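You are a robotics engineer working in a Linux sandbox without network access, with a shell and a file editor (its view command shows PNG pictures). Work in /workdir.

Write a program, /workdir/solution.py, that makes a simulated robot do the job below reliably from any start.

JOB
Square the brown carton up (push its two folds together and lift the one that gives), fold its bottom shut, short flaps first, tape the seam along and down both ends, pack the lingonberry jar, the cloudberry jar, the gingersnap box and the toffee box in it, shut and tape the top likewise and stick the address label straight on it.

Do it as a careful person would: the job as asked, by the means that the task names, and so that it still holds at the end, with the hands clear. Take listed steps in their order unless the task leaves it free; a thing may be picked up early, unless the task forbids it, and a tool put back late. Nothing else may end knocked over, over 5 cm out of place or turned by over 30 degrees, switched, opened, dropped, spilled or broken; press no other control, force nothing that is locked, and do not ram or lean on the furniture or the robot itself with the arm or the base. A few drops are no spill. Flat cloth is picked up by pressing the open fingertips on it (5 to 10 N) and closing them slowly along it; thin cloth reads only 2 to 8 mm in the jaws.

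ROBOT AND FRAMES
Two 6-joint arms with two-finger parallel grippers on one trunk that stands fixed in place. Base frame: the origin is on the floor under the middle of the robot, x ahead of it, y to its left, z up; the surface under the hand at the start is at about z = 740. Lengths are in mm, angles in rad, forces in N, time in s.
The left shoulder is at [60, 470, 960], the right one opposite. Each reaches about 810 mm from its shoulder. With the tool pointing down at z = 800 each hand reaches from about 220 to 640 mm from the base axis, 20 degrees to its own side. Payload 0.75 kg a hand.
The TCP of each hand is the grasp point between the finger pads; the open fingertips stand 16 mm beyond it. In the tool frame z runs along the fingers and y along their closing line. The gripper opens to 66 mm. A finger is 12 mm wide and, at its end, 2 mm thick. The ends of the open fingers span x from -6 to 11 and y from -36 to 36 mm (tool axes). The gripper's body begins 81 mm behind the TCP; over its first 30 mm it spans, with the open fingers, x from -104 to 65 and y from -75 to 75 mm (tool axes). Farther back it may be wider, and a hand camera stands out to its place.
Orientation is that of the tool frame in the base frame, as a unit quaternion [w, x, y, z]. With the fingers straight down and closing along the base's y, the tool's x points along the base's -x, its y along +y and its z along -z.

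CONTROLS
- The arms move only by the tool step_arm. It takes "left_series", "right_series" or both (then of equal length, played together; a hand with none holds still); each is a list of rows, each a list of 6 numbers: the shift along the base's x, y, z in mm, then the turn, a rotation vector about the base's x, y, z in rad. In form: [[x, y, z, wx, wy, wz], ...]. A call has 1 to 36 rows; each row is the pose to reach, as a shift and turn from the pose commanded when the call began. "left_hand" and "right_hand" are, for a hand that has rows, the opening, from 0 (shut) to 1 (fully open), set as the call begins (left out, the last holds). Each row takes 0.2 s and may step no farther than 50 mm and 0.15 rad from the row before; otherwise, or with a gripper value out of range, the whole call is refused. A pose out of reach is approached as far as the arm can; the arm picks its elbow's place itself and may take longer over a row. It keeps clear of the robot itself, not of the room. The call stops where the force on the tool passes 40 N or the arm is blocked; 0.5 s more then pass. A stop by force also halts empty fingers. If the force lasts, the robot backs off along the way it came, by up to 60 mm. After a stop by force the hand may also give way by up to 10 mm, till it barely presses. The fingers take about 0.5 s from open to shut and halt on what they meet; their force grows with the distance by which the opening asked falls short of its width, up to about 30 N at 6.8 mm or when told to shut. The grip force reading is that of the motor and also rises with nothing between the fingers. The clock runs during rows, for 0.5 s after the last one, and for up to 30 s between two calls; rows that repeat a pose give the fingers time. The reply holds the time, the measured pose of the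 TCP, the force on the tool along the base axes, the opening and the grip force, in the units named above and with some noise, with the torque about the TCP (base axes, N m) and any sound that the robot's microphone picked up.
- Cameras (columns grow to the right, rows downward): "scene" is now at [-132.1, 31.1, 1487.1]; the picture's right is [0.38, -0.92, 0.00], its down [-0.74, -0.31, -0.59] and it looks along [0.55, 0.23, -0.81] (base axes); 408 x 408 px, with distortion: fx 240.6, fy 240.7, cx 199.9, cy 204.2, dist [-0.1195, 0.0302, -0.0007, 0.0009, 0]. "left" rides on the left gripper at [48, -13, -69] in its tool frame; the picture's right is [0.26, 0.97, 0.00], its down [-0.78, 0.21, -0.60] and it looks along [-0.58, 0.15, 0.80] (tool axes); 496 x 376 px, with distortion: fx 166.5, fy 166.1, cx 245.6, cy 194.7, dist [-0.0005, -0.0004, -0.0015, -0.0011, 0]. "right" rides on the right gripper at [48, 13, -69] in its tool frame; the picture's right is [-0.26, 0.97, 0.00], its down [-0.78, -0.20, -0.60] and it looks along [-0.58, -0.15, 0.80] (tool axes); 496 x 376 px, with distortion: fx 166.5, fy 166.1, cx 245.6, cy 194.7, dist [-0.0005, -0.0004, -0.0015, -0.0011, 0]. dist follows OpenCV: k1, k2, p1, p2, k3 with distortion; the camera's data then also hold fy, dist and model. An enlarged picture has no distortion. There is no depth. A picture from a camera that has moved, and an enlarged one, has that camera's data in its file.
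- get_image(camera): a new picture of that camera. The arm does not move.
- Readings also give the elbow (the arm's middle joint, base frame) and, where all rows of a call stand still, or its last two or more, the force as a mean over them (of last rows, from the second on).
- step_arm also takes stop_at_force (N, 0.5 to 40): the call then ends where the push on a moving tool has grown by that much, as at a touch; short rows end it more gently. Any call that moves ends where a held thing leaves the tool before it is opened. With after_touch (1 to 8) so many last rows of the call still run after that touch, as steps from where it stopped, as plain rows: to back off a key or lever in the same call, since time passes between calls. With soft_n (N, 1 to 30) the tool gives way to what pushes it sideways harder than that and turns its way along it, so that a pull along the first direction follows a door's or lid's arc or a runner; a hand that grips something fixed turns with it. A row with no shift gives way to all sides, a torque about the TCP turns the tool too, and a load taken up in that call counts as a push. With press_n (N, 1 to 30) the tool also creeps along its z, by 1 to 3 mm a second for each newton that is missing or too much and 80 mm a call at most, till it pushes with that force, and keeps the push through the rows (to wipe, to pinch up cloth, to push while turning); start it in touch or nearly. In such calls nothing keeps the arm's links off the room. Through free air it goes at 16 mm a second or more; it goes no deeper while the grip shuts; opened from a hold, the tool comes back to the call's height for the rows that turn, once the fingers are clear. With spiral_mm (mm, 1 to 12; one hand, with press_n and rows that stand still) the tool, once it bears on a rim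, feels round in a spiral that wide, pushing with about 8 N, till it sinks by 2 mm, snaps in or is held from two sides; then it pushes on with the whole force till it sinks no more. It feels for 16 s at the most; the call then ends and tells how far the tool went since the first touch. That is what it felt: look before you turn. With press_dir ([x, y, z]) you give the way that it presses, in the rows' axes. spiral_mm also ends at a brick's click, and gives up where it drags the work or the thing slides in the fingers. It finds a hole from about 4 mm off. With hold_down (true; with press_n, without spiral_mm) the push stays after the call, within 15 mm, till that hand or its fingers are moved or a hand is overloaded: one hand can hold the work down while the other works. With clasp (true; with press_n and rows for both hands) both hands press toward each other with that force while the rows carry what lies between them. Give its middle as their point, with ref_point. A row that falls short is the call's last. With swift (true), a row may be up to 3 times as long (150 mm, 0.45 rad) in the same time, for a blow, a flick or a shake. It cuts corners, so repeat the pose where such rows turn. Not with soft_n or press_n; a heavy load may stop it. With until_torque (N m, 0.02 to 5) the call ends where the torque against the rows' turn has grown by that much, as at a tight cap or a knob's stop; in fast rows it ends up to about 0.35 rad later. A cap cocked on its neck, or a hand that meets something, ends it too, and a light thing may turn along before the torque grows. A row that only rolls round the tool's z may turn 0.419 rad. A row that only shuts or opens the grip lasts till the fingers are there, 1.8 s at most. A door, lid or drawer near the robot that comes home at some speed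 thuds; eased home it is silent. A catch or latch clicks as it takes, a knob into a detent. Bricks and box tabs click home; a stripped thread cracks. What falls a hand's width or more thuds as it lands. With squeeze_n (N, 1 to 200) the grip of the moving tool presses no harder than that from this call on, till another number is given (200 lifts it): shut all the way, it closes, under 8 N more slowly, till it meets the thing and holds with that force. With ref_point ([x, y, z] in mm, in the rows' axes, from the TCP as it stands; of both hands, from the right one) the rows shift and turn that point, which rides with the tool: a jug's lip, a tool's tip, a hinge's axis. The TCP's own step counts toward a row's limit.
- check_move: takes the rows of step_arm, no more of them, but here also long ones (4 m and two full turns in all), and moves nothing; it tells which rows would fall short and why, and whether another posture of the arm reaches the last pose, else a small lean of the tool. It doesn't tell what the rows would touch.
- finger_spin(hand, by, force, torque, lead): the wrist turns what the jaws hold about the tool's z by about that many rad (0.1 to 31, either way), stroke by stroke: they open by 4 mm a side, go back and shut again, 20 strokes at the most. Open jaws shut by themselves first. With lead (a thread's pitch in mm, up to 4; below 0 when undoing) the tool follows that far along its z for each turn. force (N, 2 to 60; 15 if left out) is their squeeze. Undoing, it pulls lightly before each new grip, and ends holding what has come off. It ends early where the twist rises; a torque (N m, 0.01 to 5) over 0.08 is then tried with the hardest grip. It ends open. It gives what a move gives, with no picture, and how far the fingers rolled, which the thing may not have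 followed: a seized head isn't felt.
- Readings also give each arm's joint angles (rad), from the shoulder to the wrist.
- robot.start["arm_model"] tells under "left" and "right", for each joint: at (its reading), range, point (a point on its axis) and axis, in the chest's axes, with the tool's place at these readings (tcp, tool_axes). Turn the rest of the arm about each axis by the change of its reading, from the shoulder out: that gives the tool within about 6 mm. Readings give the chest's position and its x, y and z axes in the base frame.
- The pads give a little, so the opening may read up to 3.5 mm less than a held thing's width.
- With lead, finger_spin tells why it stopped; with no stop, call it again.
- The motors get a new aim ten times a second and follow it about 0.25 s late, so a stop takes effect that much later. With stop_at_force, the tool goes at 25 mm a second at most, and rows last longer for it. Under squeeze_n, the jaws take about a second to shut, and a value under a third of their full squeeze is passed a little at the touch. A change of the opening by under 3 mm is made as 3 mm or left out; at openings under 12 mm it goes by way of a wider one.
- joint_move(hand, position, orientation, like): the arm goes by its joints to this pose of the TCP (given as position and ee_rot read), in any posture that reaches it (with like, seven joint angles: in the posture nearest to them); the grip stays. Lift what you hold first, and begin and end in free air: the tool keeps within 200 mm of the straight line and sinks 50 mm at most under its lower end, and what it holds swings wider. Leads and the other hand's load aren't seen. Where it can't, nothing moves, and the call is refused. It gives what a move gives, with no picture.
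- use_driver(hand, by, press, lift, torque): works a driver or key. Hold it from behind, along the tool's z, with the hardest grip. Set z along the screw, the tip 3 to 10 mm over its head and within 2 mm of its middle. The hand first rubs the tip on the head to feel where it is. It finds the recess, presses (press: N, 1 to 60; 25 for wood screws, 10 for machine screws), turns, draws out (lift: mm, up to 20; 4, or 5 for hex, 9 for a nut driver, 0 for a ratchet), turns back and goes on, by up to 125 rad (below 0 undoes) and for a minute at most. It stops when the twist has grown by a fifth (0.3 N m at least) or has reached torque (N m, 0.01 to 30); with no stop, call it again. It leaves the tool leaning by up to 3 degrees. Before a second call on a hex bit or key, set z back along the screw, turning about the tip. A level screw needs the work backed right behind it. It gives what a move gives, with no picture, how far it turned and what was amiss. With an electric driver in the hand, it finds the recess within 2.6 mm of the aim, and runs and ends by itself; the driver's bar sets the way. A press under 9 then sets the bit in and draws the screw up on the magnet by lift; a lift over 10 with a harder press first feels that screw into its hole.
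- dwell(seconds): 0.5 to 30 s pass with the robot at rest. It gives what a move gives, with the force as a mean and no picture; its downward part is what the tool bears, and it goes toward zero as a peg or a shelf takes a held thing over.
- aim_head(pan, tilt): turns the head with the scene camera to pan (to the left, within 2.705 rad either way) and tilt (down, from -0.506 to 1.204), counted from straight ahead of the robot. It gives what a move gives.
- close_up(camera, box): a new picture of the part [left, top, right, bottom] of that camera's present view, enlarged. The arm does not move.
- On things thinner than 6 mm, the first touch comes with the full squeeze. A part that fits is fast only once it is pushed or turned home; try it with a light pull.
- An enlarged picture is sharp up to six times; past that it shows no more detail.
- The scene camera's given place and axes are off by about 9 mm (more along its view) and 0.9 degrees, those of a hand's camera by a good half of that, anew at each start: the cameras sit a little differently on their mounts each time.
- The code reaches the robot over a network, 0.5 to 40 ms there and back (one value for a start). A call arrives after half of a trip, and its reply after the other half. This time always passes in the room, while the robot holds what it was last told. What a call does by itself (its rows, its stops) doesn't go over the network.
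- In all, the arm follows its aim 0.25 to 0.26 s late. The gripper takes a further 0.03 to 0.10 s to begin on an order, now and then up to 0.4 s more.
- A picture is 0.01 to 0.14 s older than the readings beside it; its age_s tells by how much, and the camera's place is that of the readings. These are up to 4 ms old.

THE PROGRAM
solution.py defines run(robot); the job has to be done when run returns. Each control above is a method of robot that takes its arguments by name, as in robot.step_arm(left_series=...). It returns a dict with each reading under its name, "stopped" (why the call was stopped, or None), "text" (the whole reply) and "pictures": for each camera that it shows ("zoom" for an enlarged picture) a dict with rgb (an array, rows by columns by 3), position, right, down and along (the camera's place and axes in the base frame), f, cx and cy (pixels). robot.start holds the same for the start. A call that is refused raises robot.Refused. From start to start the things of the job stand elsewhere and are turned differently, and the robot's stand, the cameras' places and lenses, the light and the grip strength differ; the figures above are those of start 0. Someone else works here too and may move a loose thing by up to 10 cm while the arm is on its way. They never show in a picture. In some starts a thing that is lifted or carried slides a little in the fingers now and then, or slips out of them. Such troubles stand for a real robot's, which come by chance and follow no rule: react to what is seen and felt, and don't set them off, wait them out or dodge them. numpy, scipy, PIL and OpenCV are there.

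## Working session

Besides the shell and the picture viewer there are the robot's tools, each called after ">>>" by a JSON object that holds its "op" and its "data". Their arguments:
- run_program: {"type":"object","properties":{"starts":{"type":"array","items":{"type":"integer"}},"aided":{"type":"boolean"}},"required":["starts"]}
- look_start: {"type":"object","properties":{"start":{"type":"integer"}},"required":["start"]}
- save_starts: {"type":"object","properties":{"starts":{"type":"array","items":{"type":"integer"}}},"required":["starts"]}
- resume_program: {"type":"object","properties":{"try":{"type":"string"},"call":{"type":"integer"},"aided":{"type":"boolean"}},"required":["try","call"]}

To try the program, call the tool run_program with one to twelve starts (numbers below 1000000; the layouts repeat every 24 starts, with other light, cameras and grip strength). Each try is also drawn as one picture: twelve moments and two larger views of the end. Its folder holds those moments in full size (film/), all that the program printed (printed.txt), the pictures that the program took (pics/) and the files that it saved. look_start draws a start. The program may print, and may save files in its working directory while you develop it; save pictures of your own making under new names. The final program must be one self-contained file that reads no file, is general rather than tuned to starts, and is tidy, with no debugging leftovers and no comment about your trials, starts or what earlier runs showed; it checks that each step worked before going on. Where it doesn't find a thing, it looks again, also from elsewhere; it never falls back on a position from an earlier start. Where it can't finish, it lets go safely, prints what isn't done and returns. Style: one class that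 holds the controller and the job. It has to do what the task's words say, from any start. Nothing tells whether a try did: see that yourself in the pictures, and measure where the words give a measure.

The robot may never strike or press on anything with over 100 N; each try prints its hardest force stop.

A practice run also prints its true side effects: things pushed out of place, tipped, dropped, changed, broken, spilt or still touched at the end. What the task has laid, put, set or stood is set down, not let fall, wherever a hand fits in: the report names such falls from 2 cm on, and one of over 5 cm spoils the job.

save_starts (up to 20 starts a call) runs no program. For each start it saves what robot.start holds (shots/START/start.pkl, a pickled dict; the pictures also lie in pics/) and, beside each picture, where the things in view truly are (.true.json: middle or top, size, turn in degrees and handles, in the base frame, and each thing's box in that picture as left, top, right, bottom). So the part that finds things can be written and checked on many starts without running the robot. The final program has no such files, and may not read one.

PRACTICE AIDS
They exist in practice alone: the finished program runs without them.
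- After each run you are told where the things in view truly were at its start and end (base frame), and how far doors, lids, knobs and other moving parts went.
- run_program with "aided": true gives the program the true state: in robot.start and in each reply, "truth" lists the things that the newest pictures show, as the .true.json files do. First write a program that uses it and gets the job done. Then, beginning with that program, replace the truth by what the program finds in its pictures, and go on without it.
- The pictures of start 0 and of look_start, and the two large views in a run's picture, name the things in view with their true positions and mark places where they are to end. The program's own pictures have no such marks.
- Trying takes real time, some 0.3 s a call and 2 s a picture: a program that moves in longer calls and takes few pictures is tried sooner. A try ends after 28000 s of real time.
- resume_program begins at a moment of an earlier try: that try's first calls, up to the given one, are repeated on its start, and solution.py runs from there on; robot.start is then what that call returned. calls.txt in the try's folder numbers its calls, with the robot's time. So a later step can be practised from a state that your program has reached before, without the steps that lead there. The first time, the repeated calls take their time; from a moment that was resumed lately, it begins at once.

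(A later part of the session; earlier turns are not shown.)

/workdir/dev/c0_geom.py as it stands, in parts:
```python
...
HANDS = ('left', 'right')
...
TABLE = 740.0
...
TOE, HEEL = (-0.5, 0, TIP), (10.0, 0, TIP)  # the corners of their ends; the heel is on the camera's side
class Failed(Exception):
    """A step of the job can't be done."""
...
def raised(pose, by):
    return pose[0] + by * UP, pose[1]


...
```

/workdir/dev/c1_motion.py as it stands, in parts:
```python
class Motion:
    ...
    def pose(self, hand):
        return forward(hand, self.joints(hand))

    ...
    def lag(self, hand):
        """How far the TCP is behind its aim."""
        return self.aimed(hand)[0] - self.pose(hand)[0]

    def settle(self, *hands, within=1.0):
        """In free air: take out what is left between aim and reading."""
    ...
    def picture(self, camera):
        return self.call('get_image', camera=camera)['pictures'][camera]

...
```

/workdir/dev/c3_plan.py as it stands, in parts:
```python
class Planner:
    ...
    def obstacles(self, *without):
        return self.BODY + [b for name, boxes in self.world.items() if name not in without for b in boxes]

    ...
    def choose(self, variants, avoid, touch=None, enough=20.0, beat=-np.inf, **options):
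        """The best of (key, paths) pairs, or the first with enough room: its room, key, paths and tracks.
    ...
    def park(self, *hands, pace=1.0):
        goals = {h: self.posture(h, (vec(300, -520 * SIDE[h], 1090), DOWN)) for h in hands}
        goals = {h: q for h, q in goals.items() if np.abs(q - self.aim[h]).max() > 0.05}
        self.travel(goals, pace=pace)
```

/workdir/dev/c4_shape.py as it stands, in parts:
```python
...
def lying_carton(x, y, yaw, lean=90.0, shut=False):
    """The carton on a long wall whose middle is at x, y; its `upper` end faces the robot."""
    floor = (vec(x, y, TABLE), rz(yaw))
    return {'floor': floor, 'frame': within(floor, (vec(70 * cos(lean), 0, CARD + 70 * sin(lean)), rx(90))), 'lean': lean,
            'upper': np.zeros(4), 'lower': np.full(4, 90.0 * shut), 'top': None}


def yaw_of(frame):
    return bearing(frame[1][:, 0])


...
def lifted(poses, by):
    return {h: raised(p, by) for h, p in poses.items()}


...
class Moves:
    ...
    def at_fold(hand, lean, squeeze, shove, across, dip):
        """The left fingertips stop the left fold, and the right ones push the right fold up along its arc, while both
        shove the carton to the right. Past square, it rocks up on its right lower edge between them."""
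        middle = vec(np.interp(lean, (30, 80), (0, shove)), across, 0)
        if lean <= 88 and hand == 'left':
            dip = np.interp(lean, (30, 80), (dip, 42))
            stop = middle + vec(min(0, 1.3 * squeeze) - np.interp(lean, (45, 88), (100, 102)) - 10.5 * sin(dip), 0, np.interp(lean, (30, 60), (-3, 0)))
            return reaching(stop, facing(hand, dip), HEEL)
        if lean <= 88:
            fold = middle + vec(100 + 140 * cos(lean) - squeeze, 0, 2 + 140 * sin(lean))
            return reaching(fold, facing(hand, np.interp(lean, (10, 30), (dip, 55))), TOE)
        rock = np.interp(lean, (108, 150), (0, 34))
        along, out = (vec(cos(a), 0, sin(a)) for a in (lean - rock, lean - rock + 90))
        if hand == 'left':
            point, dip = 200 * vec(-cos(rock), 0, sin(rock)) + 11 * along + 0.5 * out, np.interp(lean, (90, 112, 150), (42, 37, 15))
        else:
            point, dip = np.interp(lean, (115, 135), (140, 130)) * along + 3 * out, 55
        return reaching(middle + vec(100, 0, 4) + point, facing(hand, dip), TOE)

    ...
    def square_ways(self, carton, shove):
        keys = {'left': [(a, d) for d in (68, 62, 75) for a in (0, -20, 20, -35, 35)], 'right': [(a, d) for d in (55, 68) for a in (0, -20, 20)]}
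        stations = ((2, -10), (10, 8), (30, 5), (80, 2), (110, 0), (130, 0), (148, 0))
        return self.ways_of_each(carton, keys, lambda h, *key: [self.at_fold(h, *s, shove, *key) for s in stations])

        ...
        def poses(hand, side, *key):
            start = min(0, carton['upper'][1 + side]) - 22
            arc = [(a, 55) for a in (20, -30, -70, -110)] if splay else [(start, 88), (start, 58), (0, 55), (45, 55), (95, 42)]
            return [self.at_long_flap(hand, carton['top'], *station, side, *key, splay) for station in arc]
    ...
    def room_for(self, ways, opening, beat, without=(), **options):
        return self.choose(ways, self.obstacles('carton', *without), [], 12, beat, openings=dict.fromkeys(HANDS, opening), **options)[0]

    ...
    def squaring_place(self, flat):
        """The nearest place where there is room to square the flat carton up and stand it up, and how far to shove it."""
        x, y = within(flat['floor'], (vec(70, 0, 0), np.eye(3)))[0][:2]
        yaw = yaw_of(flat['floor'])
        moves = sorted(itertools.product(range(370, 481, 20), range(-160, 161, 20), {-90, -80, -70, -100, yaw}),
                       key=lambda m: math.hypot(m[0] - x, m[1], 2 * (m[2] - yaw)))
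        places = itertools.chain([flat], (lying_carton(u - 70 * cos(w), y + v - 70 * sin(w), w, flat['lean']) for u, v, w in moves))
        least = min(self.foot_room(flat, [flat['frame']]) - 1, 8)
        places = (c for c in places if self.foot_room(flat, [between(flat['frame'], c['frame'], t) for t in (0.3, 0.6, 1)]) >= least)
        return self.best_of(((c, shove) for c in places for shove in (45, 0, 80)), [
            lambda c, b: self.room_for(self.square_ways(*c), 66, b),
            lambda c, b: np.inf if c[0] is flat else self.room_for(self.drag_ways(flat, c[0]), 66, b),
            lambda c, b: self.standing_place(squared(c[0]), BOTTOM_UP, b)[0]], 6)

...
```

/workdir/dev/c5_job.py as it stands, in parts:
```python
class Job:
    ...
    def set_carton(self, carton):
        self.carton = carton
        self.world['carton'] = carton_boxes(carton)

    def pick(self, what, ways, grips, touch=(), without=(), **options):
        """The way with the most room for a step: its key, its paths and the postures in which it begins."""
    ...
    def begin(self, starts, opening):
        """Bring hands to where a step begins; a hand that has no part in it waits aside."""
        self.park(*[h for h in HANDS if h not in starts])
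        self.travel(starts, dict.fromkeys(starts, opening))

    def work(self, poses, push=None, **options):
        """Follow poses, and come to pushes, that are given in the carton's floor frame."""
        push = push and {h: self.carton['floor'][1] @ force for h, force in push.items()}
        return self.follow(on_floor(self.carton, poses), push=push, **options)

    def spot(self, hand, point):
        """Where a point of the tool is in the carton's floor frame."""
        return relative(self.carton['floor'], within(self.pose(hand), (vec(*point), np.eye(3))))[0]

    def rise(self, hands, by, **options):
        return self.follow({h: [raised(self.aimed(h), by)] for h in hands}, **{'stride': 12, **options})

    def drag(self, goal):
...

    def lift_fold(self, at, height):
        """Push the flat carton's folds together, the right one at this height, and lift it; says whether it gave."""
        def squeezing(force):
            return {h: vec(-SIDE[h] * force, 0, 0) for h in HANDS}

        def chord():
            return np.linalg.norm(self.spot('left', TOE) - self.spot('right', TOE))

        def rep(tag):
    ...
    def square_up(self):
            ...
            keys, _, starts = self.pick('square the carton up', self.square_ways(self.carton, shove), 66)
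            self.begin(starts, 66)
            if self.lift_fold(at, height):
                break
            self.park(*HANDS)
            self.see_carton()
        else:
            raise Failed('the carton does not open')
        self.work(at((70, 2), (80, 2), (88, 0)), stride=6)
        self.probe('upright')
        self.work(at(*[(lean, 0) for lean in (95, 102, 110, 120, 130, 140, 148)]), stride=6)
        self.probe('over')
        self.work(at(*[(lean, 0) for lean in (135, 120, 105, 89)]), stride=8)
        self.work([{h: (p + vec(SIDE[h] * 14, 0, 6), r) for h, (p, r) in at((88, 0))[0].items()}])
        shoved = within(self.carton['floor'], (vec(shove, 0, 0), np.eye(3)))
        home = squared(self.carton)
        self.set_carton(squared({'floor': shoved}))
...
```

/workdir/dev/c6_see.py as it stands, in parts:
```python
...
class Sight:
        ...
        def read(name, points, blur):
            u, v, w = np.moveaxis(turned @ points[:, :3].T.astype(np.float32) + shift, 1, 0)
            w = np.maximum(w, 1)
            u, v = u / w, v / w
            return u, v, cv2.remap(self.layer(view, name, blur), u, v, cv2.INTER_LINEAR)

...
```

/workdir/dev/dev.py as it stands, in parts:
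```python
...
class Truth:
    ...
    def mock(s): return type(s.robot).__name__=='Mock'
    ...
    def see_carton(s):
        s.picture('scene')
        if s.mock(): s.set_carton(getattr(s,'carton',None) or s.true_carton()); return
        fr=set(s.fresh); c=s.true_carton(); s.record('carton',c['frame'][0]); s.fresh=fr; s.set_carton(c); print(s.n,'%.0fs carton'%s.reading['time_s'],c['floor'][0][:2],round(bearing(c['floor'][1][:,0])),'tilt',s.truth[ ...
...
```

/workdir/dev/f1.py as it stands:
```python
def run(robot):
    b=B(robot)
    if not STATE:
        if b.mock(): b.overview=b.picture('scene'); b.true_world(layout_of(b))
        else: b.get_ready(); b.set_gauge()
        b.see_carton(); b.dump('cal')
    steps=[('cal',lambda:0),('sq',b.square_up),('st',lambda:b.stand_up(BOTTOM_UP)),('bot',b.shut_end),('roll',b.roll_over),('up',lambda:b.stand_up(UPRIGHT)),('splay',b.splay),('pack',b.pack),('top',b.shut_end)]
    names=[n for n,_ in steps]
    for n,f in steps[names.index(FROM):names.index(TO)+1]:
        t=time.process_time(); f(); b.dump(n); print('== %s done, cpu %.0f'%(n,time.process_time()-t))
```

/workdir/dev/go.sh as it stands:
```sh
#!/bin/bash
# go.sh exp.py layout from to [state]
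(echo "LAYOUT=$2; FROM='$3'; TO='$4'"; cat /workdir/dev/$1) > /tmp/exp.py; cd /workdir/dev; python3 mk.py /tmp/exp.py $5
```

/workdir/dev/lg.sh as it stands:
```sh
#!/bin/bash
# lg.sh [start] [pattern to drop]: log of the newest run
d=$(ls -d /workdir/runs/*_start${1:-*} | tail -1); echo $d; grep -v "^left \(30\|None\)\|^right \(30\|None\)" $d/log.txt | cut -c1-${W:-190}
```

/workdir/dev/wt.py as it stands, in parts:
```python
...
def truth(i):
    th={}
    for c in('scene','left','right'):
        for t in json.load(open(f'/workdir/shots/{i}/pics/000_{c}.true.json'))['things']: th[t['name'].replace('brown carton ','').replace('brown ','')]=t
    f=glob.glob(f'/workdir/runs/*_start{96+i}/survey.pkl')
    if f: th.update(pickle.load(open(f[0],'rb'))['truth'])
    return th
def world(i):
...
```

>>> {"op": "run_program", "data": {"starts": [121,124,127,130], "aided": true}}

```text
start 121: the program ran to its end; ended at 145 s after 86 calls; force stops 2, the hardest at 50 N; side effects: none; picture: runs/061_start121/film.png
truly, at the start (base frame, mm): brown carton middle [383.0, -115.0, 742.0], turned -77.0 degrees; lingonberry jar middle [315.0, 186.0, 781.0], turned 110.0 degrees; brown carton inside top [340.0, -125.0, 813.0], turned -77.0 degrees; cloudberry jar middle [277.0, 290.0, 781.0], turned 110.0 degrees; gingersnap box middle [397.0, 216.0, 768.0], turned 110.0 degrees; toffee box middle [359.0, 320.0, 765.0], turned 110.0 degrees; address label middle [506.0, 215.0, 815.0], turned -88.0 degrees; preserve board middle [336.0, 253.0, 744.0], turned 110.0 degrees; label feeder middle [532.0, 216.0, 777.0], turned -88.0 degrees; brown carton left bottom flap middle [296.0, -104.0, 748.0], turned to 0.0 degrees (shut 90.0, open 0.0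); brown carton front bottom flap middle [299.0, -134.0, 742.0], turned to 0.0 degrees (shut 90.0, open 0.0); brown carton left wall middle [377.0, -86.0, 748.0], turned to 2.0 degrees (shut 90.0, open 0.0); brown carton left top flap middle [457.0, -67.0, 748.0], turned to 0.0 degrees (shut 90.0, open 0.0); brown carton back bottom flap middle [331.0, -271.0, 751.0], turned to 0.0 degrees (shut 90.0, open 0.0); brown carton front top flap middle [467.0, -95.0, 742.0], turned to 0.0 degrees (shut 90.0, open 0.0); brown carton back wall middle [415.0, -251.0, 751.0], turned to 178.0 degrees (shut 90.0, open 0.0)
truly, at the end (base frame, mm): brown carton middle [393.0, -39.0, 742.0], turned -71.0 degrees; lingonberry jar middle [315.0, 186.0, 781.0], turned 110.0 degrees; brown carton inside top [351.0, -53.0, 813.0], turned -71.0 degrees; cloudberry jar middle [277.0, 290.0, 781.0], turned 110.0 degrees; gingersnap box middle [397.0, 216.0, 768.0], turned 110.0 degrees; toffee box middle [359.0, 320.0, 765.0], turned 110.0 degrees; address label middle [506.0, 215.0, 815.0], turned -88.0 degrees; blue tape gun middle [395.0, -445.0, 769.0], turned 16.0 degrees; preserve board middle [336.0, 253.0, 744.0], turned 110.0 degrees
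truly, parts that move: brown carton left bottom flap turns from 90 (shut) to 0 (open) degrees: 0 at the start, 0 to 0.2 on the way, 0.2 at the end; brown carton front bottom flap turns from 90 (shut) to 0 (open) degrees: 0 at the start, 0 to 0.2 on the way, 0.2 at the end; brown carton left wall turns from 90 (shut) to 0 (open) degrees: 2 at the start, 2 to 2.1 on the way, 2 at the end; brown carton left top flap turns from 90 (shut) to 0 (open) degrees: 0 at the start, 0 to 0.1 on the way, 0.1 at the end; brown carton back bottom flap turns from 90 (shut) to 0 (open) degrees: 0 at the start, 0 to 0.4 on the way, 0.4 at the end; brown carton front top flap turns from 90 (shut) to 0 (open) degrees: 0 at the start, 0 to 0.2 on the way, 0.2 at the end; brown carton back wall turns from 90 (shut) to 0 (open) degrees: 178 at the start, 177.9 to 178 on the way, 178 at the end; brown carton back top flap turns from 90 (shut) to 0 (open) degrees: 0 at the start, 0 to 0.4 on the way, 0.4 at the end
END

start 124: the program ran to its end; ended at 133 s after 86 calls; force stops 0; side effects: none; picture: runs/061_start124/film.png
truly, at the start (base frame, mm): brown carton middle [468.0, 2.0, 742.0], turned -96.0 degrees; lingonberry jar middle [381.0, 371.0, 781.0], turned -86.0 degrees; brown carton inside top [423.0, 6.0, 813.0], turned -96.0 degrees; cloudberry jar middle [389.0, 261.0, 781.0], turned -86.0 degrees; gingersnap box middle [294.0, 364.0, 768.0], turned -86.0 degrees; toffee box middle [303.0, 255.0, 765.0], turned -86.0 degrees; address label middle [507.0, 249.0, 815.0], turned -78.0 degrees; brown carton left bottom flap middle [389.0, 41.0, 748.0], turned to 0.0 degrees (shut 90.0, open 0.0); brown carton front bottom flap middle [382.0,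 11.0, 742.0], turned to 0.0 degrees (shut 90.0, open 0.0); brown carton back bottom flap middle [366.0, -128.0, 751.0], turned to 0.0 degrees (shut 90.0, open 0.0); brown carton left wall middle [471.0, 31.0, 748.0], turned to 2.0 degrees (shut 90.0, open 0.0); brown carton back wall middle [452.0, -138.0, 751.0], turned to 178.0 degrees (shut 90.0, open 0.0); brown carton left top flap middle [553.0, 22.0, 748.0], turned to 0.0 degrees (shut 90.0, open 0.0); brown carton front top flap middle [553.0, -8.0, 742.0], turned to 0.0 degrees (shut 90.0, open 0.0); brown carton back top flap middle [538.0, -147.0, 751.0], turned to 0.0 degrees (shut 90.0, open 0.0); preserve board middle [343.0, 313.0, 744.0], turned -86.0 degrees
truly, at the end (base frame, mm): brown carton middle [474.0, -19.0, 742.0], turned -80.0 degrees; lingonberry jar middle [381.0, 371.0, 781.0], turned -86.0 degrees; brown carton inside top [430.0, -27.0, 813.0], turned -80.0 degrees; cloudberry jar middle [389.0, 261.0, 781.0], turned -86.0 degrees; gingersnap box middle [294.0, 364.0, 768.0], turned -86.0 degrees; toffee box middle [303.0, 255.0, 765.0], turned -86.0 degrees; address label middle [507.0, 249.0, 815.0], turned -78.0 degrees; blue tape gun middle [404.0, -357.0, 769.0], turned 1.0 degrees; preserve board middle [343.0, 313.0, 744.0], turned -86.0 degrees
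truly, parts that move: brown carton left bottom flap turns from 90 (shut) to 0 (open) degrees: 0 at the start, 0 to 0 on the way, 0 at the end; brown carton front bottom flap turns from 90 (shut) to 0 (open) degrees: 0 at the start, 0 to 0.2 on the way, 0.2 at the end; brown carton back bottom flap turns from 90 (shut) to 0 (open) degrees: 0 at the start, 0 to 0 on the way, 0 at the end; brown carton left wall turns from 90 (shut) to 0 (open) degrees: 2 at the start, 2 to 2 on the way, 2 at the end; brown carton back wall turns from 90 (shut) to 0 (open) degrees: 178 at the start, 178 to 178 on the way, 178 at the end; brown carton left top flap turns from 90 (shut) to 0 (open) degrees: 0 at the start, 0 to 0 on the way, 0 at the end; brown carton front top flap turns from 90 (shut) to 0 (open) degrees: 0 at the start, 0 to 0.2 on the way, 0.2 at the end; brown carton back top flap turns from 90 (shut) to 0 (open) degrees: 0 at the start, 0 to 0 on the way, 0 at the end
END

start 127: the program ran to its end; ended at 155 s after 85 calls; force stops 1, the hardest at 48 N; side effects: none; picture: runs/061_start127/film.png
truly, at the start (base frame, mm): brown carton middle [352.0, -208.0, 742.0], turned -103.0 degrees; lingonberry jar middle [360.0, 133.0, 781.0], turned -94.0 degrees; brown carton inside top [309.0, -198.0, 813.0], turned -103.0 degrees; cloudberry jar middle [352.0, 23.0, 781.0], turned -94.0 degrees; gingersnap box middle [273.0, 139.0, 768.0], turned -94.0 degrees; toffee box middle [265.0, 29.0, 765.0], turned -94.0 degrees; address label middle [467.0, 62.0, 815.0], turned -88.0 degrees; preserve board middle [314.0, 81.0, 744.0], turned -94.0 degrees; label feeder middle [493.0, 63.0, 777.0], turned -88.0 degrees; brown carton left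 bottom flap middle [278.0, -161.0, 748.0], turned to 0.0 degrees (shut 90.0, open 0.0); brown carton left wall middle [359.0, -179.0, 748.0], turned to 2.0 degrees (shut 90.0, open 0.0); brown carton front bottom flap middle [268.0, -189.0, 742.0], turned to 0.0 degrees (shut 90.0, open 0.0); brown carton left top flap middle [439.0, -196.0, 748.0], turned to 0.0 degrees (shut 90.0, open 0.0); brown carton front top flap middle [437.0, -227.0, 742.0], turned to 0.0 degrees (shut 90.0, open 0.0); brown carton back bottom flap middle [238.0, -326.0, 751.0], turned to 0.0 degrees (shut 90.0, open 0.0); brown carton back wall middle [322.0, -344.0, 751.0], turned to 178.0 degrees (shut 90.0, open 0.0)
truly, at the end (base frame, mm): brown carton middle [355.0, -198.0, 742.0], turned -102.0 degrees; lingonberry jar middle [360.0, 133.0, 781.0], turned -94.0 degrees; brown carton inside top [312.0, -189.0, 813.0], turned -102.0 degrees; cloudberry jar middle [352.0, 23.0, 781.0], turned -94.0 degrees; gingersnap box middle [273.0, 139.0, 768.0], turned -94.0 degrees; toffee box middle [265.0, 29.0, 765.0], turned -94.0 degrees; address label middle [467.0, 62.0, 815.0], turned -88.0 degrees; blue tape gun middle [380.0, -584.0, 769.0], turned 9.0 degrees; brown carton back wall middle [325.0, -335.0, 751.0], turned to 178.0 degrees (shut 90.0, open 0.0); brown carton right bottom flap middle [238.0, -347.0, 744.0], turned to 0.3 degrees (shut 90.0, open 0.0); brown carton back top flap middle [410.0, -354.0, 751.0], turned to 0.0 degrees (shut 90.0, open 0.0); brown carton back bottom flap middle [241.0, -317.0, 751.0], turned to 0.0 degrees (shut 90.0, open 0.0)
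truly, parts that move: brown carton left bottom flap turns from 90 (shut) to 0 (open) degrees: 0 at the start, 0 to 0 on the way, 0 at the end; brown carton left wall turns from 90 (shut) to 0 (open) degrees: 2 at the start, 2 to 2 on the way, 2 at the end; brown carton front bottom flap turns from 90 (shut) to 0 (open) degrees: 0 at the start, 0 to 0.1 on the way, 0.1 at the end; brown carton left top flap turns from 90 (shut) to 0 (open) degrees: 0 at the start, 0 to 0 on the way, 0 at the end; brown carton front top flap turns from 90 (shut) to 0 (open) degrees: 0 at the start, 0 to 0 on the way, 0 at the end; brown carton back bottom flap turns from 90 (shut) to 0 (open) degrees: 0 at the start, 0 to 0 on the way, 0 at the end; brown carton back wall turns from 90 (shut) to 0 (open) degrees: 178 at the start, 178 to 178 on the way, 178 at the end; brown carton back top flap turns from 90 (shut) to 0 (open) degrees: 0 at the start, 0 to 0 on the way, 0 at the end
END

start 130: the program ran to its end; ended at 154 s after 86 calls; force stops 0; side effects: none; picture: runs/061_start130/film.png
truly, at the start (base frame, mm): brown carton middle [390.0, -224.0, 742.0], turned -64.0 degrees; lingonberry jar middle [351.0, 146.0, 781.0], turned -93.0 degrees; brown carton inside top [350.0, -244.0, 813.0], turned -64.0 degrees; cloudberry jar middle [346.0, 37.0, 781.0], turned -93.0 degrees; gingersnap box middle [264.0, 150.0, 768.0], turned -93.0 degrees; toffee box middle [259.0, 40.0, 765.0], turned -93.0 degrees; address label middle [458.0, 92.0, 815.0], turned -87.0 degrees; brown carton back bottom flap middle [374.0, -388.0, 751.0], turned to 0.0 degrees (shut 90.0, open 0.0); brown carton back wall middle [452.0, -349.0, 751.0], turned to 178.0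 degrees (shut 90.0, open 0.0); brown carton front bottom flap middle [312.0, -262.0, 742.0], turned to 0.0 degrees (shut 90.0, open 0.0); brown carton left bottom flap middle [302.0, -234.0, 748.0], turned to 0.0 degrees (shut 90.0, open 0.0); brown carton left wall middle [376.0, -197.0, 748.0], turned to 2.0 degrees (shut 90.0, open 0.0); preserve board middle [306.0, 93.0, 744.0], turned -93.0 degrees; brown carton back top flap middle [529.0, -311.0, 751.0], turned to 0.0 degrees (shut 90.0, open 0.0); brown carton front top flap middle [467.0, -186.0, 742.0], turned to 0.0 degrees (shut 90.0, open 0.0); brown carton left top flap middle [450.0, -161.0, 748.0], turned to 0.0 degrees (shut 90.0, open 0.0)
truly, at the end (base frame, mm): brown carton middle [396.0, -191.0, 742.0], turned -80.0 degrees; lingonberry jar middle [351.0, 146.0, 781.0], turned -93.0 degrees; brown carton inside top [352.0, -199.0, 813.0], turned -80.0 degrees; cloudberry jar middle [346.0, 37.0, 781.0], turned -93.0 degrees; gingersnap box middle [264.0, 150.0, 768.0], turned -93.0 degrees; toffee box middle [259.0, 40.0, 765.0], turned -93.0 degrees; address label middle [458.0, 92.0, 815.0], turned -87.0 degrees; blue tape gun middle [428.0, -595.0, 769.0], turned 5.0 degrees; brown carton back bottom flap middle [336.0, -344.0, 751.0], turned to 0.0 degrees (shut 90.0, open 0.0); brown carton back wall middle [421.0, -329.0, 751.0], turned to 178.0 degrees (shut 90.0, open 0.0); brown carton right top flap middle [507.0, -344.0, 744.0], turned to 0.1 degrees (shut 90.0, open 0.0); brown carton back top flap middle [506.0, -314.0, 751.0], turned to 0.0 degrees (shut 90.0, open 0.0)
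truly, parts that move: brown carton back bottom flap turns from 90 (shut) to 0 (open) degrees: 0 at the start, 0 to 0 on the way, 0 at the end; brown carton back wall turns from 90 (shut) to 0 (open) degrees: 178 at the start, 178 to 178 on the way, 178 at the end; brown carton front bottom flap turns from 90 (shut) to 0 (open) degrees: 0 at the start, 0 to 0.1 on the way, 0.1 at the end; brown carton left bottom flap turns from 90 (shut) to 0 (open) degrees: 0 at the start, 0 to 0 on the way, 0 at the end; brown carton left wall turns from 90 (shut) to 0 (open) degrees: 2 at the start, 2 to 2 on the way, 2 at the end; brown carton back top flap turns from 90 (shut) to 0 (open) degrees: 0 at the start, 0 to 0 on the way, 0 at the end; brown carton front top flap turns from 90 (shut) to 0 (open) degrees: 0 at the start, 0 to 0.1 on the way, 0.1 at the end; brown carton left top flap turns from 90 (shut) to 0 (open) degrees: 0 at the start, 0 to 0 on the way, 0 at the end
END
```

```bash
cd /workdir/dev && for s in 121 124 127 130; do W=150 ./lg.sh $s | grep -v "^saved\|^==\|^ties\|lag \|^/work"; done
```

```text
   cloudber 0.35 [ 316.8 -850. ] 
missing ['cloudberry jar']
gauge [-0.4 -5.8 -3.1] [-0.4 -0.4 -0.6  0.6  8.6 -1.5  0.1  0.4  0.8  0.1]
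46 60s carton [ 376.3 -121.1] -77 tilt 0 lean 2.0 [0. 0. 0. 0.]
squaring place 8 [386.1 -63.6 740. ] -70.0 45
drag the carton {'left': (-40, 55, 0), 'right': (160, 70, 25)} 24
53 95s carton [388.7 -67.2] -69 tilt 0 lean 2.0 [0. 0. 0. 0.]
square the carton up {'left': (35, 62), 'right': (20, 68)} 11
   down [-109.    37.2    5.4] [248.7  20.7   2.7] chord 358.1 F [-8. -3.  5.] [ -3. -21.  11.] 2.0 0
   level [-108.8   37.     5.6] [249.7  21.3   8.7] chord 358.9 F [-8. -2.  7.] [ -2. -11.   4.] 2.0 0
   touch [-95.2  39.7   9.4] [242.6  18.    6.7] chord 338.5 F [-27.  -7.  10.] [13. 13. -7.] 2.0 0
   11 [-87.7  41.2  13.4] [241.4  15.2  26.5] chord 330.4 F [-17.  -2.  11.] [15. 11. -5.] 2.1 3
   up [-82.5  41.8  20.1] [215.5  16.5  79.9] chord 304.9 F [-2.  5. 15.] [ 5. -2. -7.] 2.0 13
   60 [-71.2  42.7  23.2] [217.   21.1 119.7] chord 304.7 F [-17.   1.  23.] [12. -3. -5.] 2.1 19
STOP 74 stopped in row 6 (left hand): the force on the tool passed its limit at 50 N (the readings are from after the stop); the commanded pose is now
76 upright 119s ([391.8, -66.2, 780.0], np.float64(-72.4), 23) baBF=0 baTF=0 baW=178 frBF=0 frTF=0 leBF=0 leTF=0 leW=2
STOP 77 stopped in row 16 (right hand): the force on the tool passed its limit at 40 N (the readings are from after the stop); the commanded pose is n
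79 over 123s ([393.8, -61.2, 784.0], np.float64(-70.4), 25) baBF=0 baTF=0 baW=178 frBF=0 frTF=0 leBF=0 leTF=0 leW=2
86 145s carton [386.9 -45.1] -71 tilt 0 lean 2.0 [0. 0. 0. 0.]
END
missing []
gauge [-0.2 -1.8  0.7] [-3.3  0.1 -0.3 -0.7  0.4 -1.7  0.3  0.5  0.   0.4]
46 60s carton [466.2   1.3] -96 tilt 0 lean 2.0 [0. 0. 0. 0.]
squaring place 11 [457.8  20.6 740. ] -80.0 45
drag the carton {'left': (-40, 70, 0), 'right': (160, 70, 0)} 29
53 83s carton [460.2  19.3] -80 tilt 0 lean 2.0 [0. 0. 0. 0.]
square the carton up {'left': (-35, 75), 'right': (20, 68)} 10
   down [-111.4  -36.6    2.2] [249.7  23.6   3.8] chord 366.2 F [-7. -7.  8.] [  3. -10.  10.] 2.0 0
   level [-110.7  -36.2    2.8] [250.2  18.3   6.3] chord 365.0 F [-9. -7. 11.] [-2.  5.  3.] 2.0 0
   touch [-98.2 -28.    2.6] [244.4  22.6   8.8] chord 346.3 F [-21.  -8.   7.] [ 13. -16.   3.] 2.0 0
   11 [-79.7 -28.2   9.9] [216.3  17.5  31. ] chord 300.3 F [-8. -5.  4.] [-1.  8. -6.] 2.0 2
   up [-84.2 -32.5   5.5] [207.3  14.7  80.7] chord 304.7 F [10.  8. -6.] [-2.  6. -6.] 2.0 0
   60 [-72.6 -32.9   7.5] [196.5  18.2 116.9] chord 295.0 F [ 0. -0.  6.] [ 0. -1. -7.] 2.0 0
76 upright 107s ([472.1, -19.7, 742.0], np.float64(-80.2), 0) baBF=0 baTF=0 baW=178 frBF=0 frTF=0 leBF=0 leTF=0 leW=2 riW=2
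79 over 114s ([472.1, -19.7, 742.0], np.float64(-80.2), 0) baBF=0 baTF=0 baW=178 frBF=0 frTF=0 leBF=0 leTF=0 leW=2 riW=2
86 133s carton [472.1 -19.7] -80 tilt 0 lean 2.0 [0. 0. 0. 0.]
END
missing []
gauge [-0.8  2.3  2.4] [-3.7  1.2 -0.9 -0.8  0.2  0.2  0.2 -0.   0.5 -0.2]
46 58s carton [ 351.5 -210.4] -104 tilt 0 lean 2.0 [0. 0. 0. 0.]
squaring place -4 [ 390.  -208.4  740. ] -90.0 45
drag the carton {'left': (-40, 45, 25), 'right': (160, 70, 0)} 2
STOP 49 stopped in row 7 (right hand): the force on the tool passed its limit at 48 N (the readings are from after the stop); the commanded pose is no
53 107s carton [ 351.5 -211.4] -103 tilt 0 lean 2.0 [0. 0. 0. 0.]
square the carton up {'left': (-35, 68), 'right': (0, 68)} -7
   down [-112.7  -34.    10.9] [250.4  -1.2   3.4] chord 364.6 F [-14. -15.   6.] [  4. -10.  20.] 2.0 0
   level [-109.7  -34.3   10.6] [250.   -0.    8.1] chord 361.3 F [-5. -4.  4.] [-2. -8.  5.] 2.0 0
   touch [-85.1 -36.   21.2] [232.4  -1.2  10.2] chord 319.6 F [-17. -17.   3.] [1. 5. 1.] 2.0 0
   11 [-76.4 -35.6  26.9] [225.3  -3.7  32.5] chord 303.5 F [-14. -13.   3.] [-1.  4. -5.] 2.0 0
   up [-78.8 -36.8  22.6] [210.9  -1.4  89.5] chord 299.4 F [19. 18. -6.] [-2. -1. -9.] 2.0 0
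   60 [-70.3 -36.4  19.9] [194.8   1.1 125.2] chord 287.7 F [16. 16. -7.] [  1.  -0. -10.] 2.0 0
75 upright 130s ([354.6, -200.4, 742.0], np.float64(-102.8), 0) baBF=0 baTF=0 baW=178 frBF=0 frTF=0 leBF=0 leTF=0 leW=2
78 over 136s ([354.6, -200.4, 742.0], np.float64(-102.8), 0) baBF=0 baTF=0 baW=178 frBF=0 frTF=0 leBF=0 leTF=0 leW=2
85 155s carton [ 354.6 -200.4] -103 tilt 0 lean 2.0 [0. 0. 0. 0.]
END
missing []
gauge [ 0.5 -6.2  0.1] [-0.8  0.1  1.3 -0.2  0.5 -2.7 -0.7  0.1  0.1  0.4]
46 59s carton [ 385.8 -220.3] -64 tilt 0 lean 2.0 [0. 0. 0. 0.]
squaring place -2 [ 397.8 -174.   740. ] -80.0 45
drag the carton {'left': (-40, 45, 0), 'right': (160, 70, 0)} -1
53 103s carton [ 391.5 -180.2] -76 tilt 0 lean 2.0 [0. 0. 0. 0.]
square the carton up {'left': (0, 75), 'right': (20, 68)} 0
   down [-113.1   -2.7   -0.7] [250.9  20.5   4.5] chord 364.8 F [-16.  -4.   5.] [ -2. -10.  14.] 2.0 0
   level [-112.5   -2.1   -0.3] [250.   20.5   9.7] chord 363.4 F [-11.  -3.   6.] [-3. -7.  4.] 2.0 0
   touch [-85.1  -0.3   8.6] [228.9  17.6  10.2] chord 314.5 F [-19.  -4.   3.] [ 4. 11. -7.] 2.0 0
   11 [-76.6  -1.8  10.5] [217.   13.   28.8] chord 294.6 F [-11.  -3.   2.] [ 4. 13. -7.] 2.0 0
   up [-81.   -2.2   9.7] [209.6  19.2  85.2] chord 301.0 F [27.  6. -6.] [-1.  2. -6.] 2.0 0
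   60 [-71.6   0.6  10.6] [195.3  19.2 121.1] chord 289.5 F [17.  5. -2.] [ 4. 10. -4.] 2.0 0
76 upright 128s ([391.5, -187.2, 742.0], np.float64(-79.5), 0) baBF=0 baTF=0 baW=178 frBF=0 frTF=0 leBF=0 leTF=0 leW=2 riTF=0
79 over 134s ([391.5, -187.2, 742.0], np.float64(-79.5), 0) baBF=0 baTF=0 baW=178 frBF=0 frTF=0 leBF=0 leTF=0 leW=2 riTF=0
86 154s carton [ 391.5 -187.2] -80 tilt 0 lean 2.0 [0. 0. 0. 0.]
END
```

```bash
cd /workdir/dev && cat wt.py | cut -c1-260 | head -40; cat p9.py | cut -c1-220
```

```text
"""truth worlds for offline planning"""
import runpy,sys,json,pickle,glob,subprocess
import numpy as np
src=''.join(open(f).read() for f in sorted(glob.glob('/workdir/dev/c[0-9]*.py')))
import re
exec(compile(src,'src','exec'))
np.set_printoptions(precision=1, suppress=True, linewidth=170)
Off=type('Off',tuple(globals()[c] for c in re.findall(r'^class (\w+):',src,re.M)[::-1]),{})
LEAF={0:(175,116,318,117),1:(241,96,385,83),2:(185,92,325,71),3:(218,71,362,50),4:(215,94,357,80),5:(216,85,357,86),6:(218,64,358,80),7:(234,104,378,84),8:(233,55,372,90),9:(215,87,357,89),10:(210,107,348,81),11:(184,105,322,122),12:(172,100,307,128),13:(255,1
def truth(i):
    th={}
    for c in('scene','left','right'):
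        for t in json.load(open(f'/workdir/shots/{i}/pics/000_{c}.true.json'))['things']: th[t['name'].replace('brown carton ','').replace('brown ','')]=t
    f=glob.glob(f'/workdir/runs/*_start{96+i}/survey.pkl')
    if f: th.update(pickle.load(open(f[0],'rb'))['truth'])
    return th
def world(i):
    T=truth(i); b=Off(); b.world={}; b.things={}; b.wood={}; b.grasp=None; b.opening=dict.fromkeys(HANDS,66.); b.held={h:[] for h in HANDS}; b.T=T
    fr=lambda t:(vec(*t['centre']),rz(t['yaw']))
    b.set_thing('board',fr(T['preserve board']))
    for k in ITEMS: b.set_thing(k,fr(T[k]))
    l=T['address label']; b.set_thing('label',fr(l))
    c=T.get('carton') or {'centre':[T['inside top']['centre'][0]+45,T['inside top']['centre'][1],742],'yaw':T['inside top']['yaw']}; b.c0=c
    g=T.get('blue tape gun') or {'centre':[c['centre'][0]+25,c['centre'][1]-365,769],'yaw':5}; b.gun=fr(g); b.set_thing('gun',b.gun)
    if i in LEAF:
        u=LEAF[i]; p,q=vec(900-3*u[1],700-3*u[0],TABLE),vec(900-3*u[3],700-3*u[2],TABLE)
    else: p,q=vec(c['centre'][0]+235,c['centre'][1]+170,TABLE),vec(c['centre'][0]+235,c['centre'][1]-250,TABLE)
    b.world['leaflet']=placed(((p+q)/2,rz(bearing(q-p))@rx(-15)),[block((-215,0,0),(215,20,280))])
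    return b
def diag(b,paths,touch=None,openings={},held={},without=()):
    out=[]; tr={}
    for h,poses in subdivide(paths,30,.17).items():
        o=[inverse(h,*poses,bd) for bd in(1,-1)]; k=int(o[1][1].min()-4>o[0][1].min()); q,room=o[k]; tr[h]=q; j=room.argmin()
        s='%s%s room %.0f@%d/%d q%s'%(h[0],'+-'[k],room.min(),j,len(room),np.degrees(q[j]).round().astype(int))
        for n,bx in [('body',b.BODY),('table',[])]+[(n,v) for n,v in b.world.items() if n not in without]:
            c=b.clearance(h,q,bx,[] if touch is not None else None,openings.get(h),held.get(h))
            t=b.clearance(h,q,[],[] if touch is not None else None,openings.get(h),held.get(h))
            if c.min()<20 and (n=='table' or c.min()<t.min()): s+=' %s %.0f@%d'%(n[:6],c.min(),c.argmin())
        if touch: c=b.clearance(h,q,[],touch,openings.get(h),held.get(h)); s+=' touch %.0f@%d'%(c.min(),c.argmin())
        out.append(s)
from wt import *
import time
from multiprocessing import Pool
def f(i):
    b=world(i); T=b.T; b.items={k:(vec(*T[k]['centre']),rz(T[k]['yaw'])) for k in ITEMS}
    r,c=b.working_place(UPRIGHT); c['upper']=vec(-55,0,-55,0); b.set_carton(c); o='%2d %s %.0f'%(i,c['floor'][0][:2],yaw_of(c['floor']))
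    o+=' splay %.0f long %.0f'%(b.room_for(b.splay_ways({**c,'upper':np.zeros(4)}),0,-99),b.room_for(b.long_flap_ways(c),0,-99,ITEMS))
    for k in ITEMS:
        t=time.time(); room,(dip,fr),_,_=b.packing_way(k); l=relative(c['floor'],fr)
        o+='\n   %s pack %.0f dip %d at %s h%.0f'%(k[:6],room,dip,l[0],yaw_of(l))
        r=b.item_room('right',k,b.items[k],[dip])[0]; o+=' direct %.0f'%r
        if r<6: r,p,d=b.passing_place(k,dip); o+=' relay %.0f %s %s'%(r,p and (p[0],round(yaw_of(p))),d)
        b.world[k]=item_boxes(k,(fr[0],rz(yaw_of(fr)))); o+=' %.1fs'%(time.time()-t)
    return o
if __name__=='__main__':
    with Pool(2) as p:
        for o in p.imap(f,[int(a) for a in sys.argv[1:]] or range(24)): print(o,flush=True)
```

View /workdir/runs/061_start127/film.png

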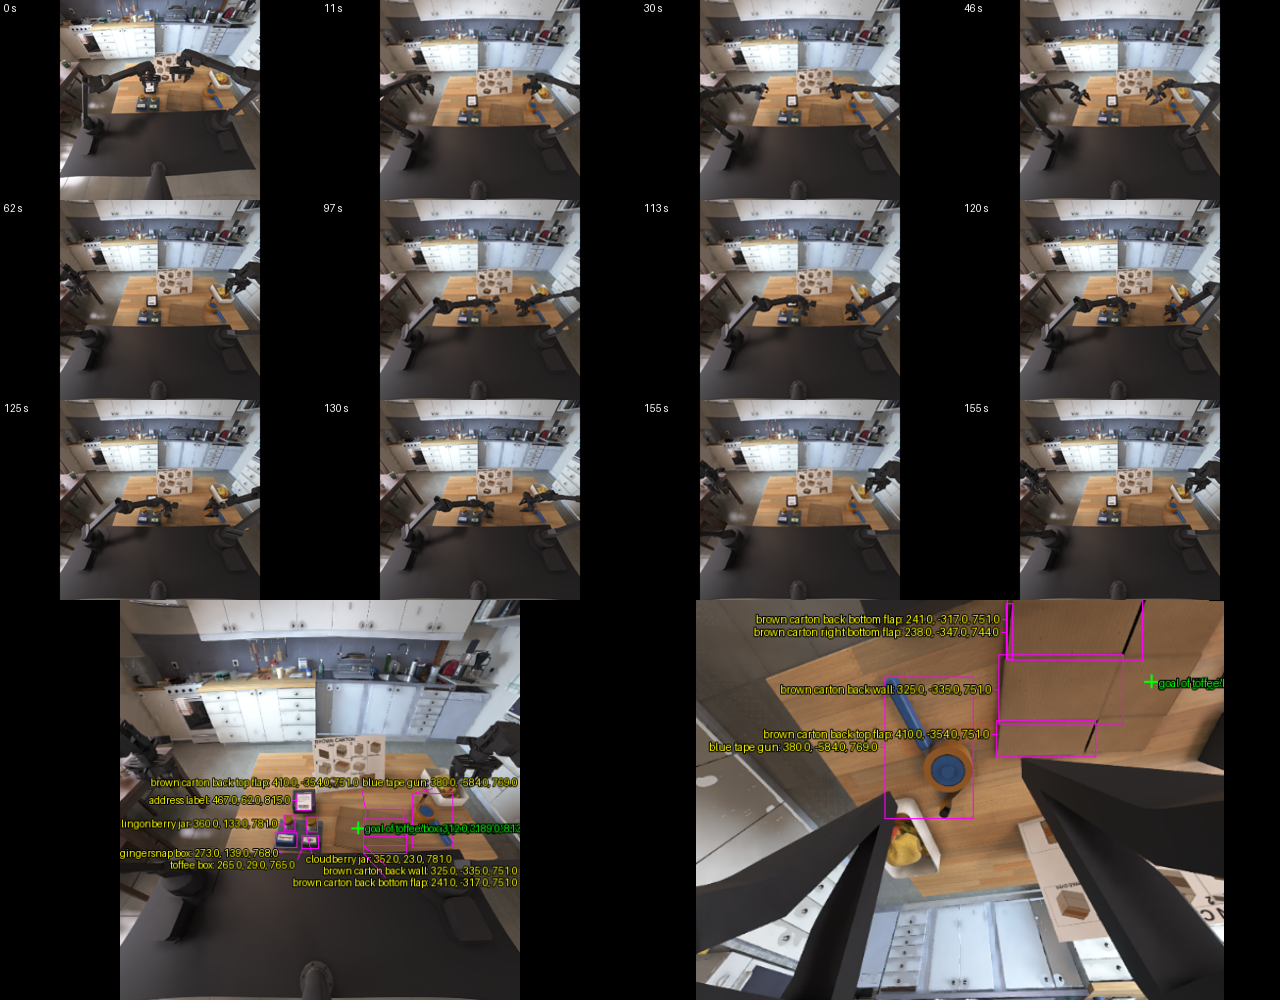

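```bash
cd /workdir/dev && cat > ed.py <<'E'
def sub(f,a,b,n=1):
    s=open(f).read(); assert s.count(a)>=1,(f,a); open(f,'w').write(s.replace(a,b) if n==0 else s.replace(a,b,n))
def between(f,a,b,new):
    """replace from the start of a up to the start of b"""
    s=open(f).read(); i=s.index(a); j=s.index(b,i+1) if b else len(s); open(f,'w').write(s[:i]+new+s[j:])
E
python3 - <<'E'
from ed import *
between('c5_job.py',"    def lift_fold(","        self.work(at((70, 2), (80, 2), (88, 0))",'''    def touch_table(self, poses):
        """Lower hands till their heels bear on the table; gives for each how far it then is above its pose."""
        sunk = dict.fromkeys(poses, -4.0)
        for _ in range(8):
            loose = [h for h in poses if self.lag(h)[2] > -2.5 or sunk[h] < 0]
            if not loose:
                break
            sunk.update({h: sunk[h] + 3 for h in loose})
            self.work([{h: raised(poses[h], -sunk[h]) for h in loose}], rest=1)
        return {h: self.pose(h)[0][2] - TABLE - poses[h][0][2] for h in poses}

    def lift_fold(self, shove, keys, height):
        """Push the flat carton's folds together, the right one at this height, and lift it."""
        def at(lean, squeeze, sink=3.0):
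            return {h: raised(self.at_fold(h, lean, squeeze, shove, *keys[h]), level[h] - sink * (h == 'left')) for h in HANDS}

        def chord():
            return np.linalg.norm(self.spot('left', TOE) - self.spot('right', TOE))

        def rep(tag):
            p = [self.spot(h, TOE) for h in HANDS]
            self.picture('scene'); T=self.truth
            print('  ', tag, p[0][::2], p[1][::2], '%.1f' % chord(), 'F', *[round((self.carton['floor'][1].T @ self.reading[h + '_ft_force'])[0]) for h in HANDS], T['left wall']['now'], 'fold z %.0f' % (8.4 + (T['back wall']['centre'][2] - 750.5) * 1.42))
        level = dict.fromkeys(HANDS, 0.0)
        down = {h: raised(pose, -(pose[0] + pose[1] @ HEEL)[2]) for h, pose in at(2, -12).items()}
        self.work([lifted(down, 12)])
        self.settle(*HANDS)
        level = self.touch_table(down); print(level)
        lean = math.degrees((height - 2) / 140)
        self.work([at(lean, -12)], stride=5)
        self.settle('right', within=0.6); rep('level')
        touch = None
        for squeeze in range(-4, 50, 3):
            self.work([at(lean + (0 if touch is None else 0.27 * (squeeze - touch)), squeeze)], stride=3, rest=1)
            if touch is None and self.lag('right') @ self.carton['floor'][1][:, 0] < -1.8:
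                touch, flat = squeeze, chord()
            if touch is not None:
                rep(squeeze)
                if chord() < flat - 3 or squeeze > touch + 33 or max(np.linalg.norm(self.reading[h + '_ft_force']) for h in HANDS) > 32:
                    break
        self.work([at(22, 0.7 * squeeze), at(35, 0.35 * squeeze)], stride=6); rep('up')
        if self.mock() or self.truth['left wall']['now'] > 15:
            self.work([at(48, 4), at(60, 2, 0)], stride=6)
            return True
        self.work([at(22, 0.6 * squeeze), at(lean + 1, touch + 3)], stride=6)
        self.work([at(lean, -12)], stride=5)
        self.rise(HANDS, 60)
        return False

    def square_up(self):
        room, (place, shove) = self.squaring_place(self.carton)
        print('squaring place', round(room), place['floor'][0], yaw_of(place['floor']), shove)
        if place is not self.carton:
            self.drag(place)

        def at(*stations):
            return [{h: self.at_fold(h, lean, squeeze, shove, *keys[h]) for h in HANDS} for lean, squeeze in stations]

        for height in (8.4, 10, 7):
            keys, _, starts = self.pick('square the carton up', self.square_ways(self.carton, shove), 44)
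            self.begin(starts, 44)
            if self.lift_fold(shove, keys, height):
                break
            self.park(*HANDS)
            self.see_carton()
        else:
            raise Failed('the carton does not open')
''')
sub('c4_shape.py',"for d in (68, 62, 75) for a in (0, -20, 20, -35, 35)], 'right': [(a, d) for d in (55, 68) for a in (0, -20, 20)]","for d in (62, 68) for a in (0, -25, 25)], 'right': [(a, d) for d in (55, 62) for a in (0, -25, 25)]")
sub('c4_shape.py',"0, np.interp(lean, (30, 60), (-3, 0)))","0, 0)")
sub('c4_shape.py',"self.room_for(self.square_ways(*c), 66, b)","self.room_for(self.square_ways(*c), 44, b)")
E
./go.sh f1.py 8 cal sq && OMP_NUM_THREADS=1 python3 mock.py 8
cat > p10.py <<'E'
from wt import *
import time
from multiprocessing import Pool
def f(i):
    b=world(i); c=lying_carton(*b.c0['centre'][:2],b.c0['yaw'],2); b.set_carton(c); t=time.time()
    r,pl=b.squaring_place(c)
    if pl is None: return '%d none'%i
    p,sh=pl; rs=[b.choose({h:w},b.obstacles('carton'),[],12,openings=dict.fromkeys(HANDS,44))[:2] for h,w in b.square_ways(p,sh).items()]
    return '%d r%.0f %s %d%s sh%d L%.0f%s R%.0f%s %.0fs'%(i,r,p['floor'][0][:2].round(),yaw_of(p['floor']),'' if p is c else '*',sh,rs[0][0],rs[0][1]['left'],rs[1][0],rs[1][1]['right'],time.time()-t)
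if __name__=='__main__':
    with Pool(2) as p:
        print(' | '.join(p.imap(f,[int(a) for a in sys.argv[1:]] or range(24))))
E
OMP_NUM_THREADS=1 python3 p10.py
```

```text
 mock ok, 88 s
0 r4 [378.  19.] -80* sh45 L18(-25, 62) R9(25, 62) 25s | 1 r8 [406. -77.] -70* sh45 L16(25, 62) R8(25, 62) 4s | 2 r8 [402. -86.] -100* sh45 L8(-25, 68) R16(-25, 55) 1s | 3 r4 [ 407. -109.] -109 sh45 L4(-25, 68) R27(0, 55) 5s | 4 r11 [426.  -2.] -70* sh45 L18(0, 62) R14(25, 62) 4s | 5 r8 [ 441. -140.] -99* sh45 L10(-25, 62) R8(-25, 62) 2s | 6 r8 [ 410. -171.] -90* sh45 L14(-25, 68) R12(-25, 62) 2s | 7 r-4 [ 390. -206.] -90* sh45 L-4(-25, 68) R-4(0, 62) 15s | 8 r8 [ 438. -134.] -80* sh80 L9(-25, 68) R8(25, 62) 0s | 9 r4 [ 438. -151.] -80* sh80 L12(-25, 68) R4(25, 62) 20s | 10 r-6 [ 426. -181.] -70* sh45 L1(0, 68) R18(0, 55) 11s | 11 r3 [ 397. -137.] -113* sh45 L3(-25, 68) R7(0, 62) 16s | 12 r11 [397.  30.] -79* sh45 L18(0, 62) R12(0, 62) 23s | 13 r-5 [ 421. -185.] -83* sh80 L-5(-25, 68) R-4(0, 62) 12s | 14 r15 [426. -61.] -70* sh45 L15(0, 62) R15(25, 62) 2s | 15 r4 [ 422. -121.] -100* sh45 L4(0, 68) R7(-25, 62) 22s | 16 r-5 [ 390. -195.] -90* sh45 L-5(0, 68) R35(0, 55) 16s | 17 r8 [ 398. -153.] -80* sh45 L8(0, 68) R13(25, 55) 18s | 18 r7 [402. -23.] -100* sh45 L16(0, 68) R7(0, 62) 1s | 19 r11 [397.   6.] -79* sh45 L16(0, 68) R14(0, 55) 4s | 20 r5 [ 446. -122.] -70* sh80 L5(-25, 68) R5(25, 62) 12s | 21 r4 [ 392. -145.] -75* sh45 L4(-25, 62) R4(-25, 62) 9s | 22 r7 [ 408. -128.] -105* sh45 L7(-25, 68) R35(0, 55) 9s | 23 r7 [482. -88.] -100* sh45 L10(-25, 68) R7(-25, 62) 2s
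```

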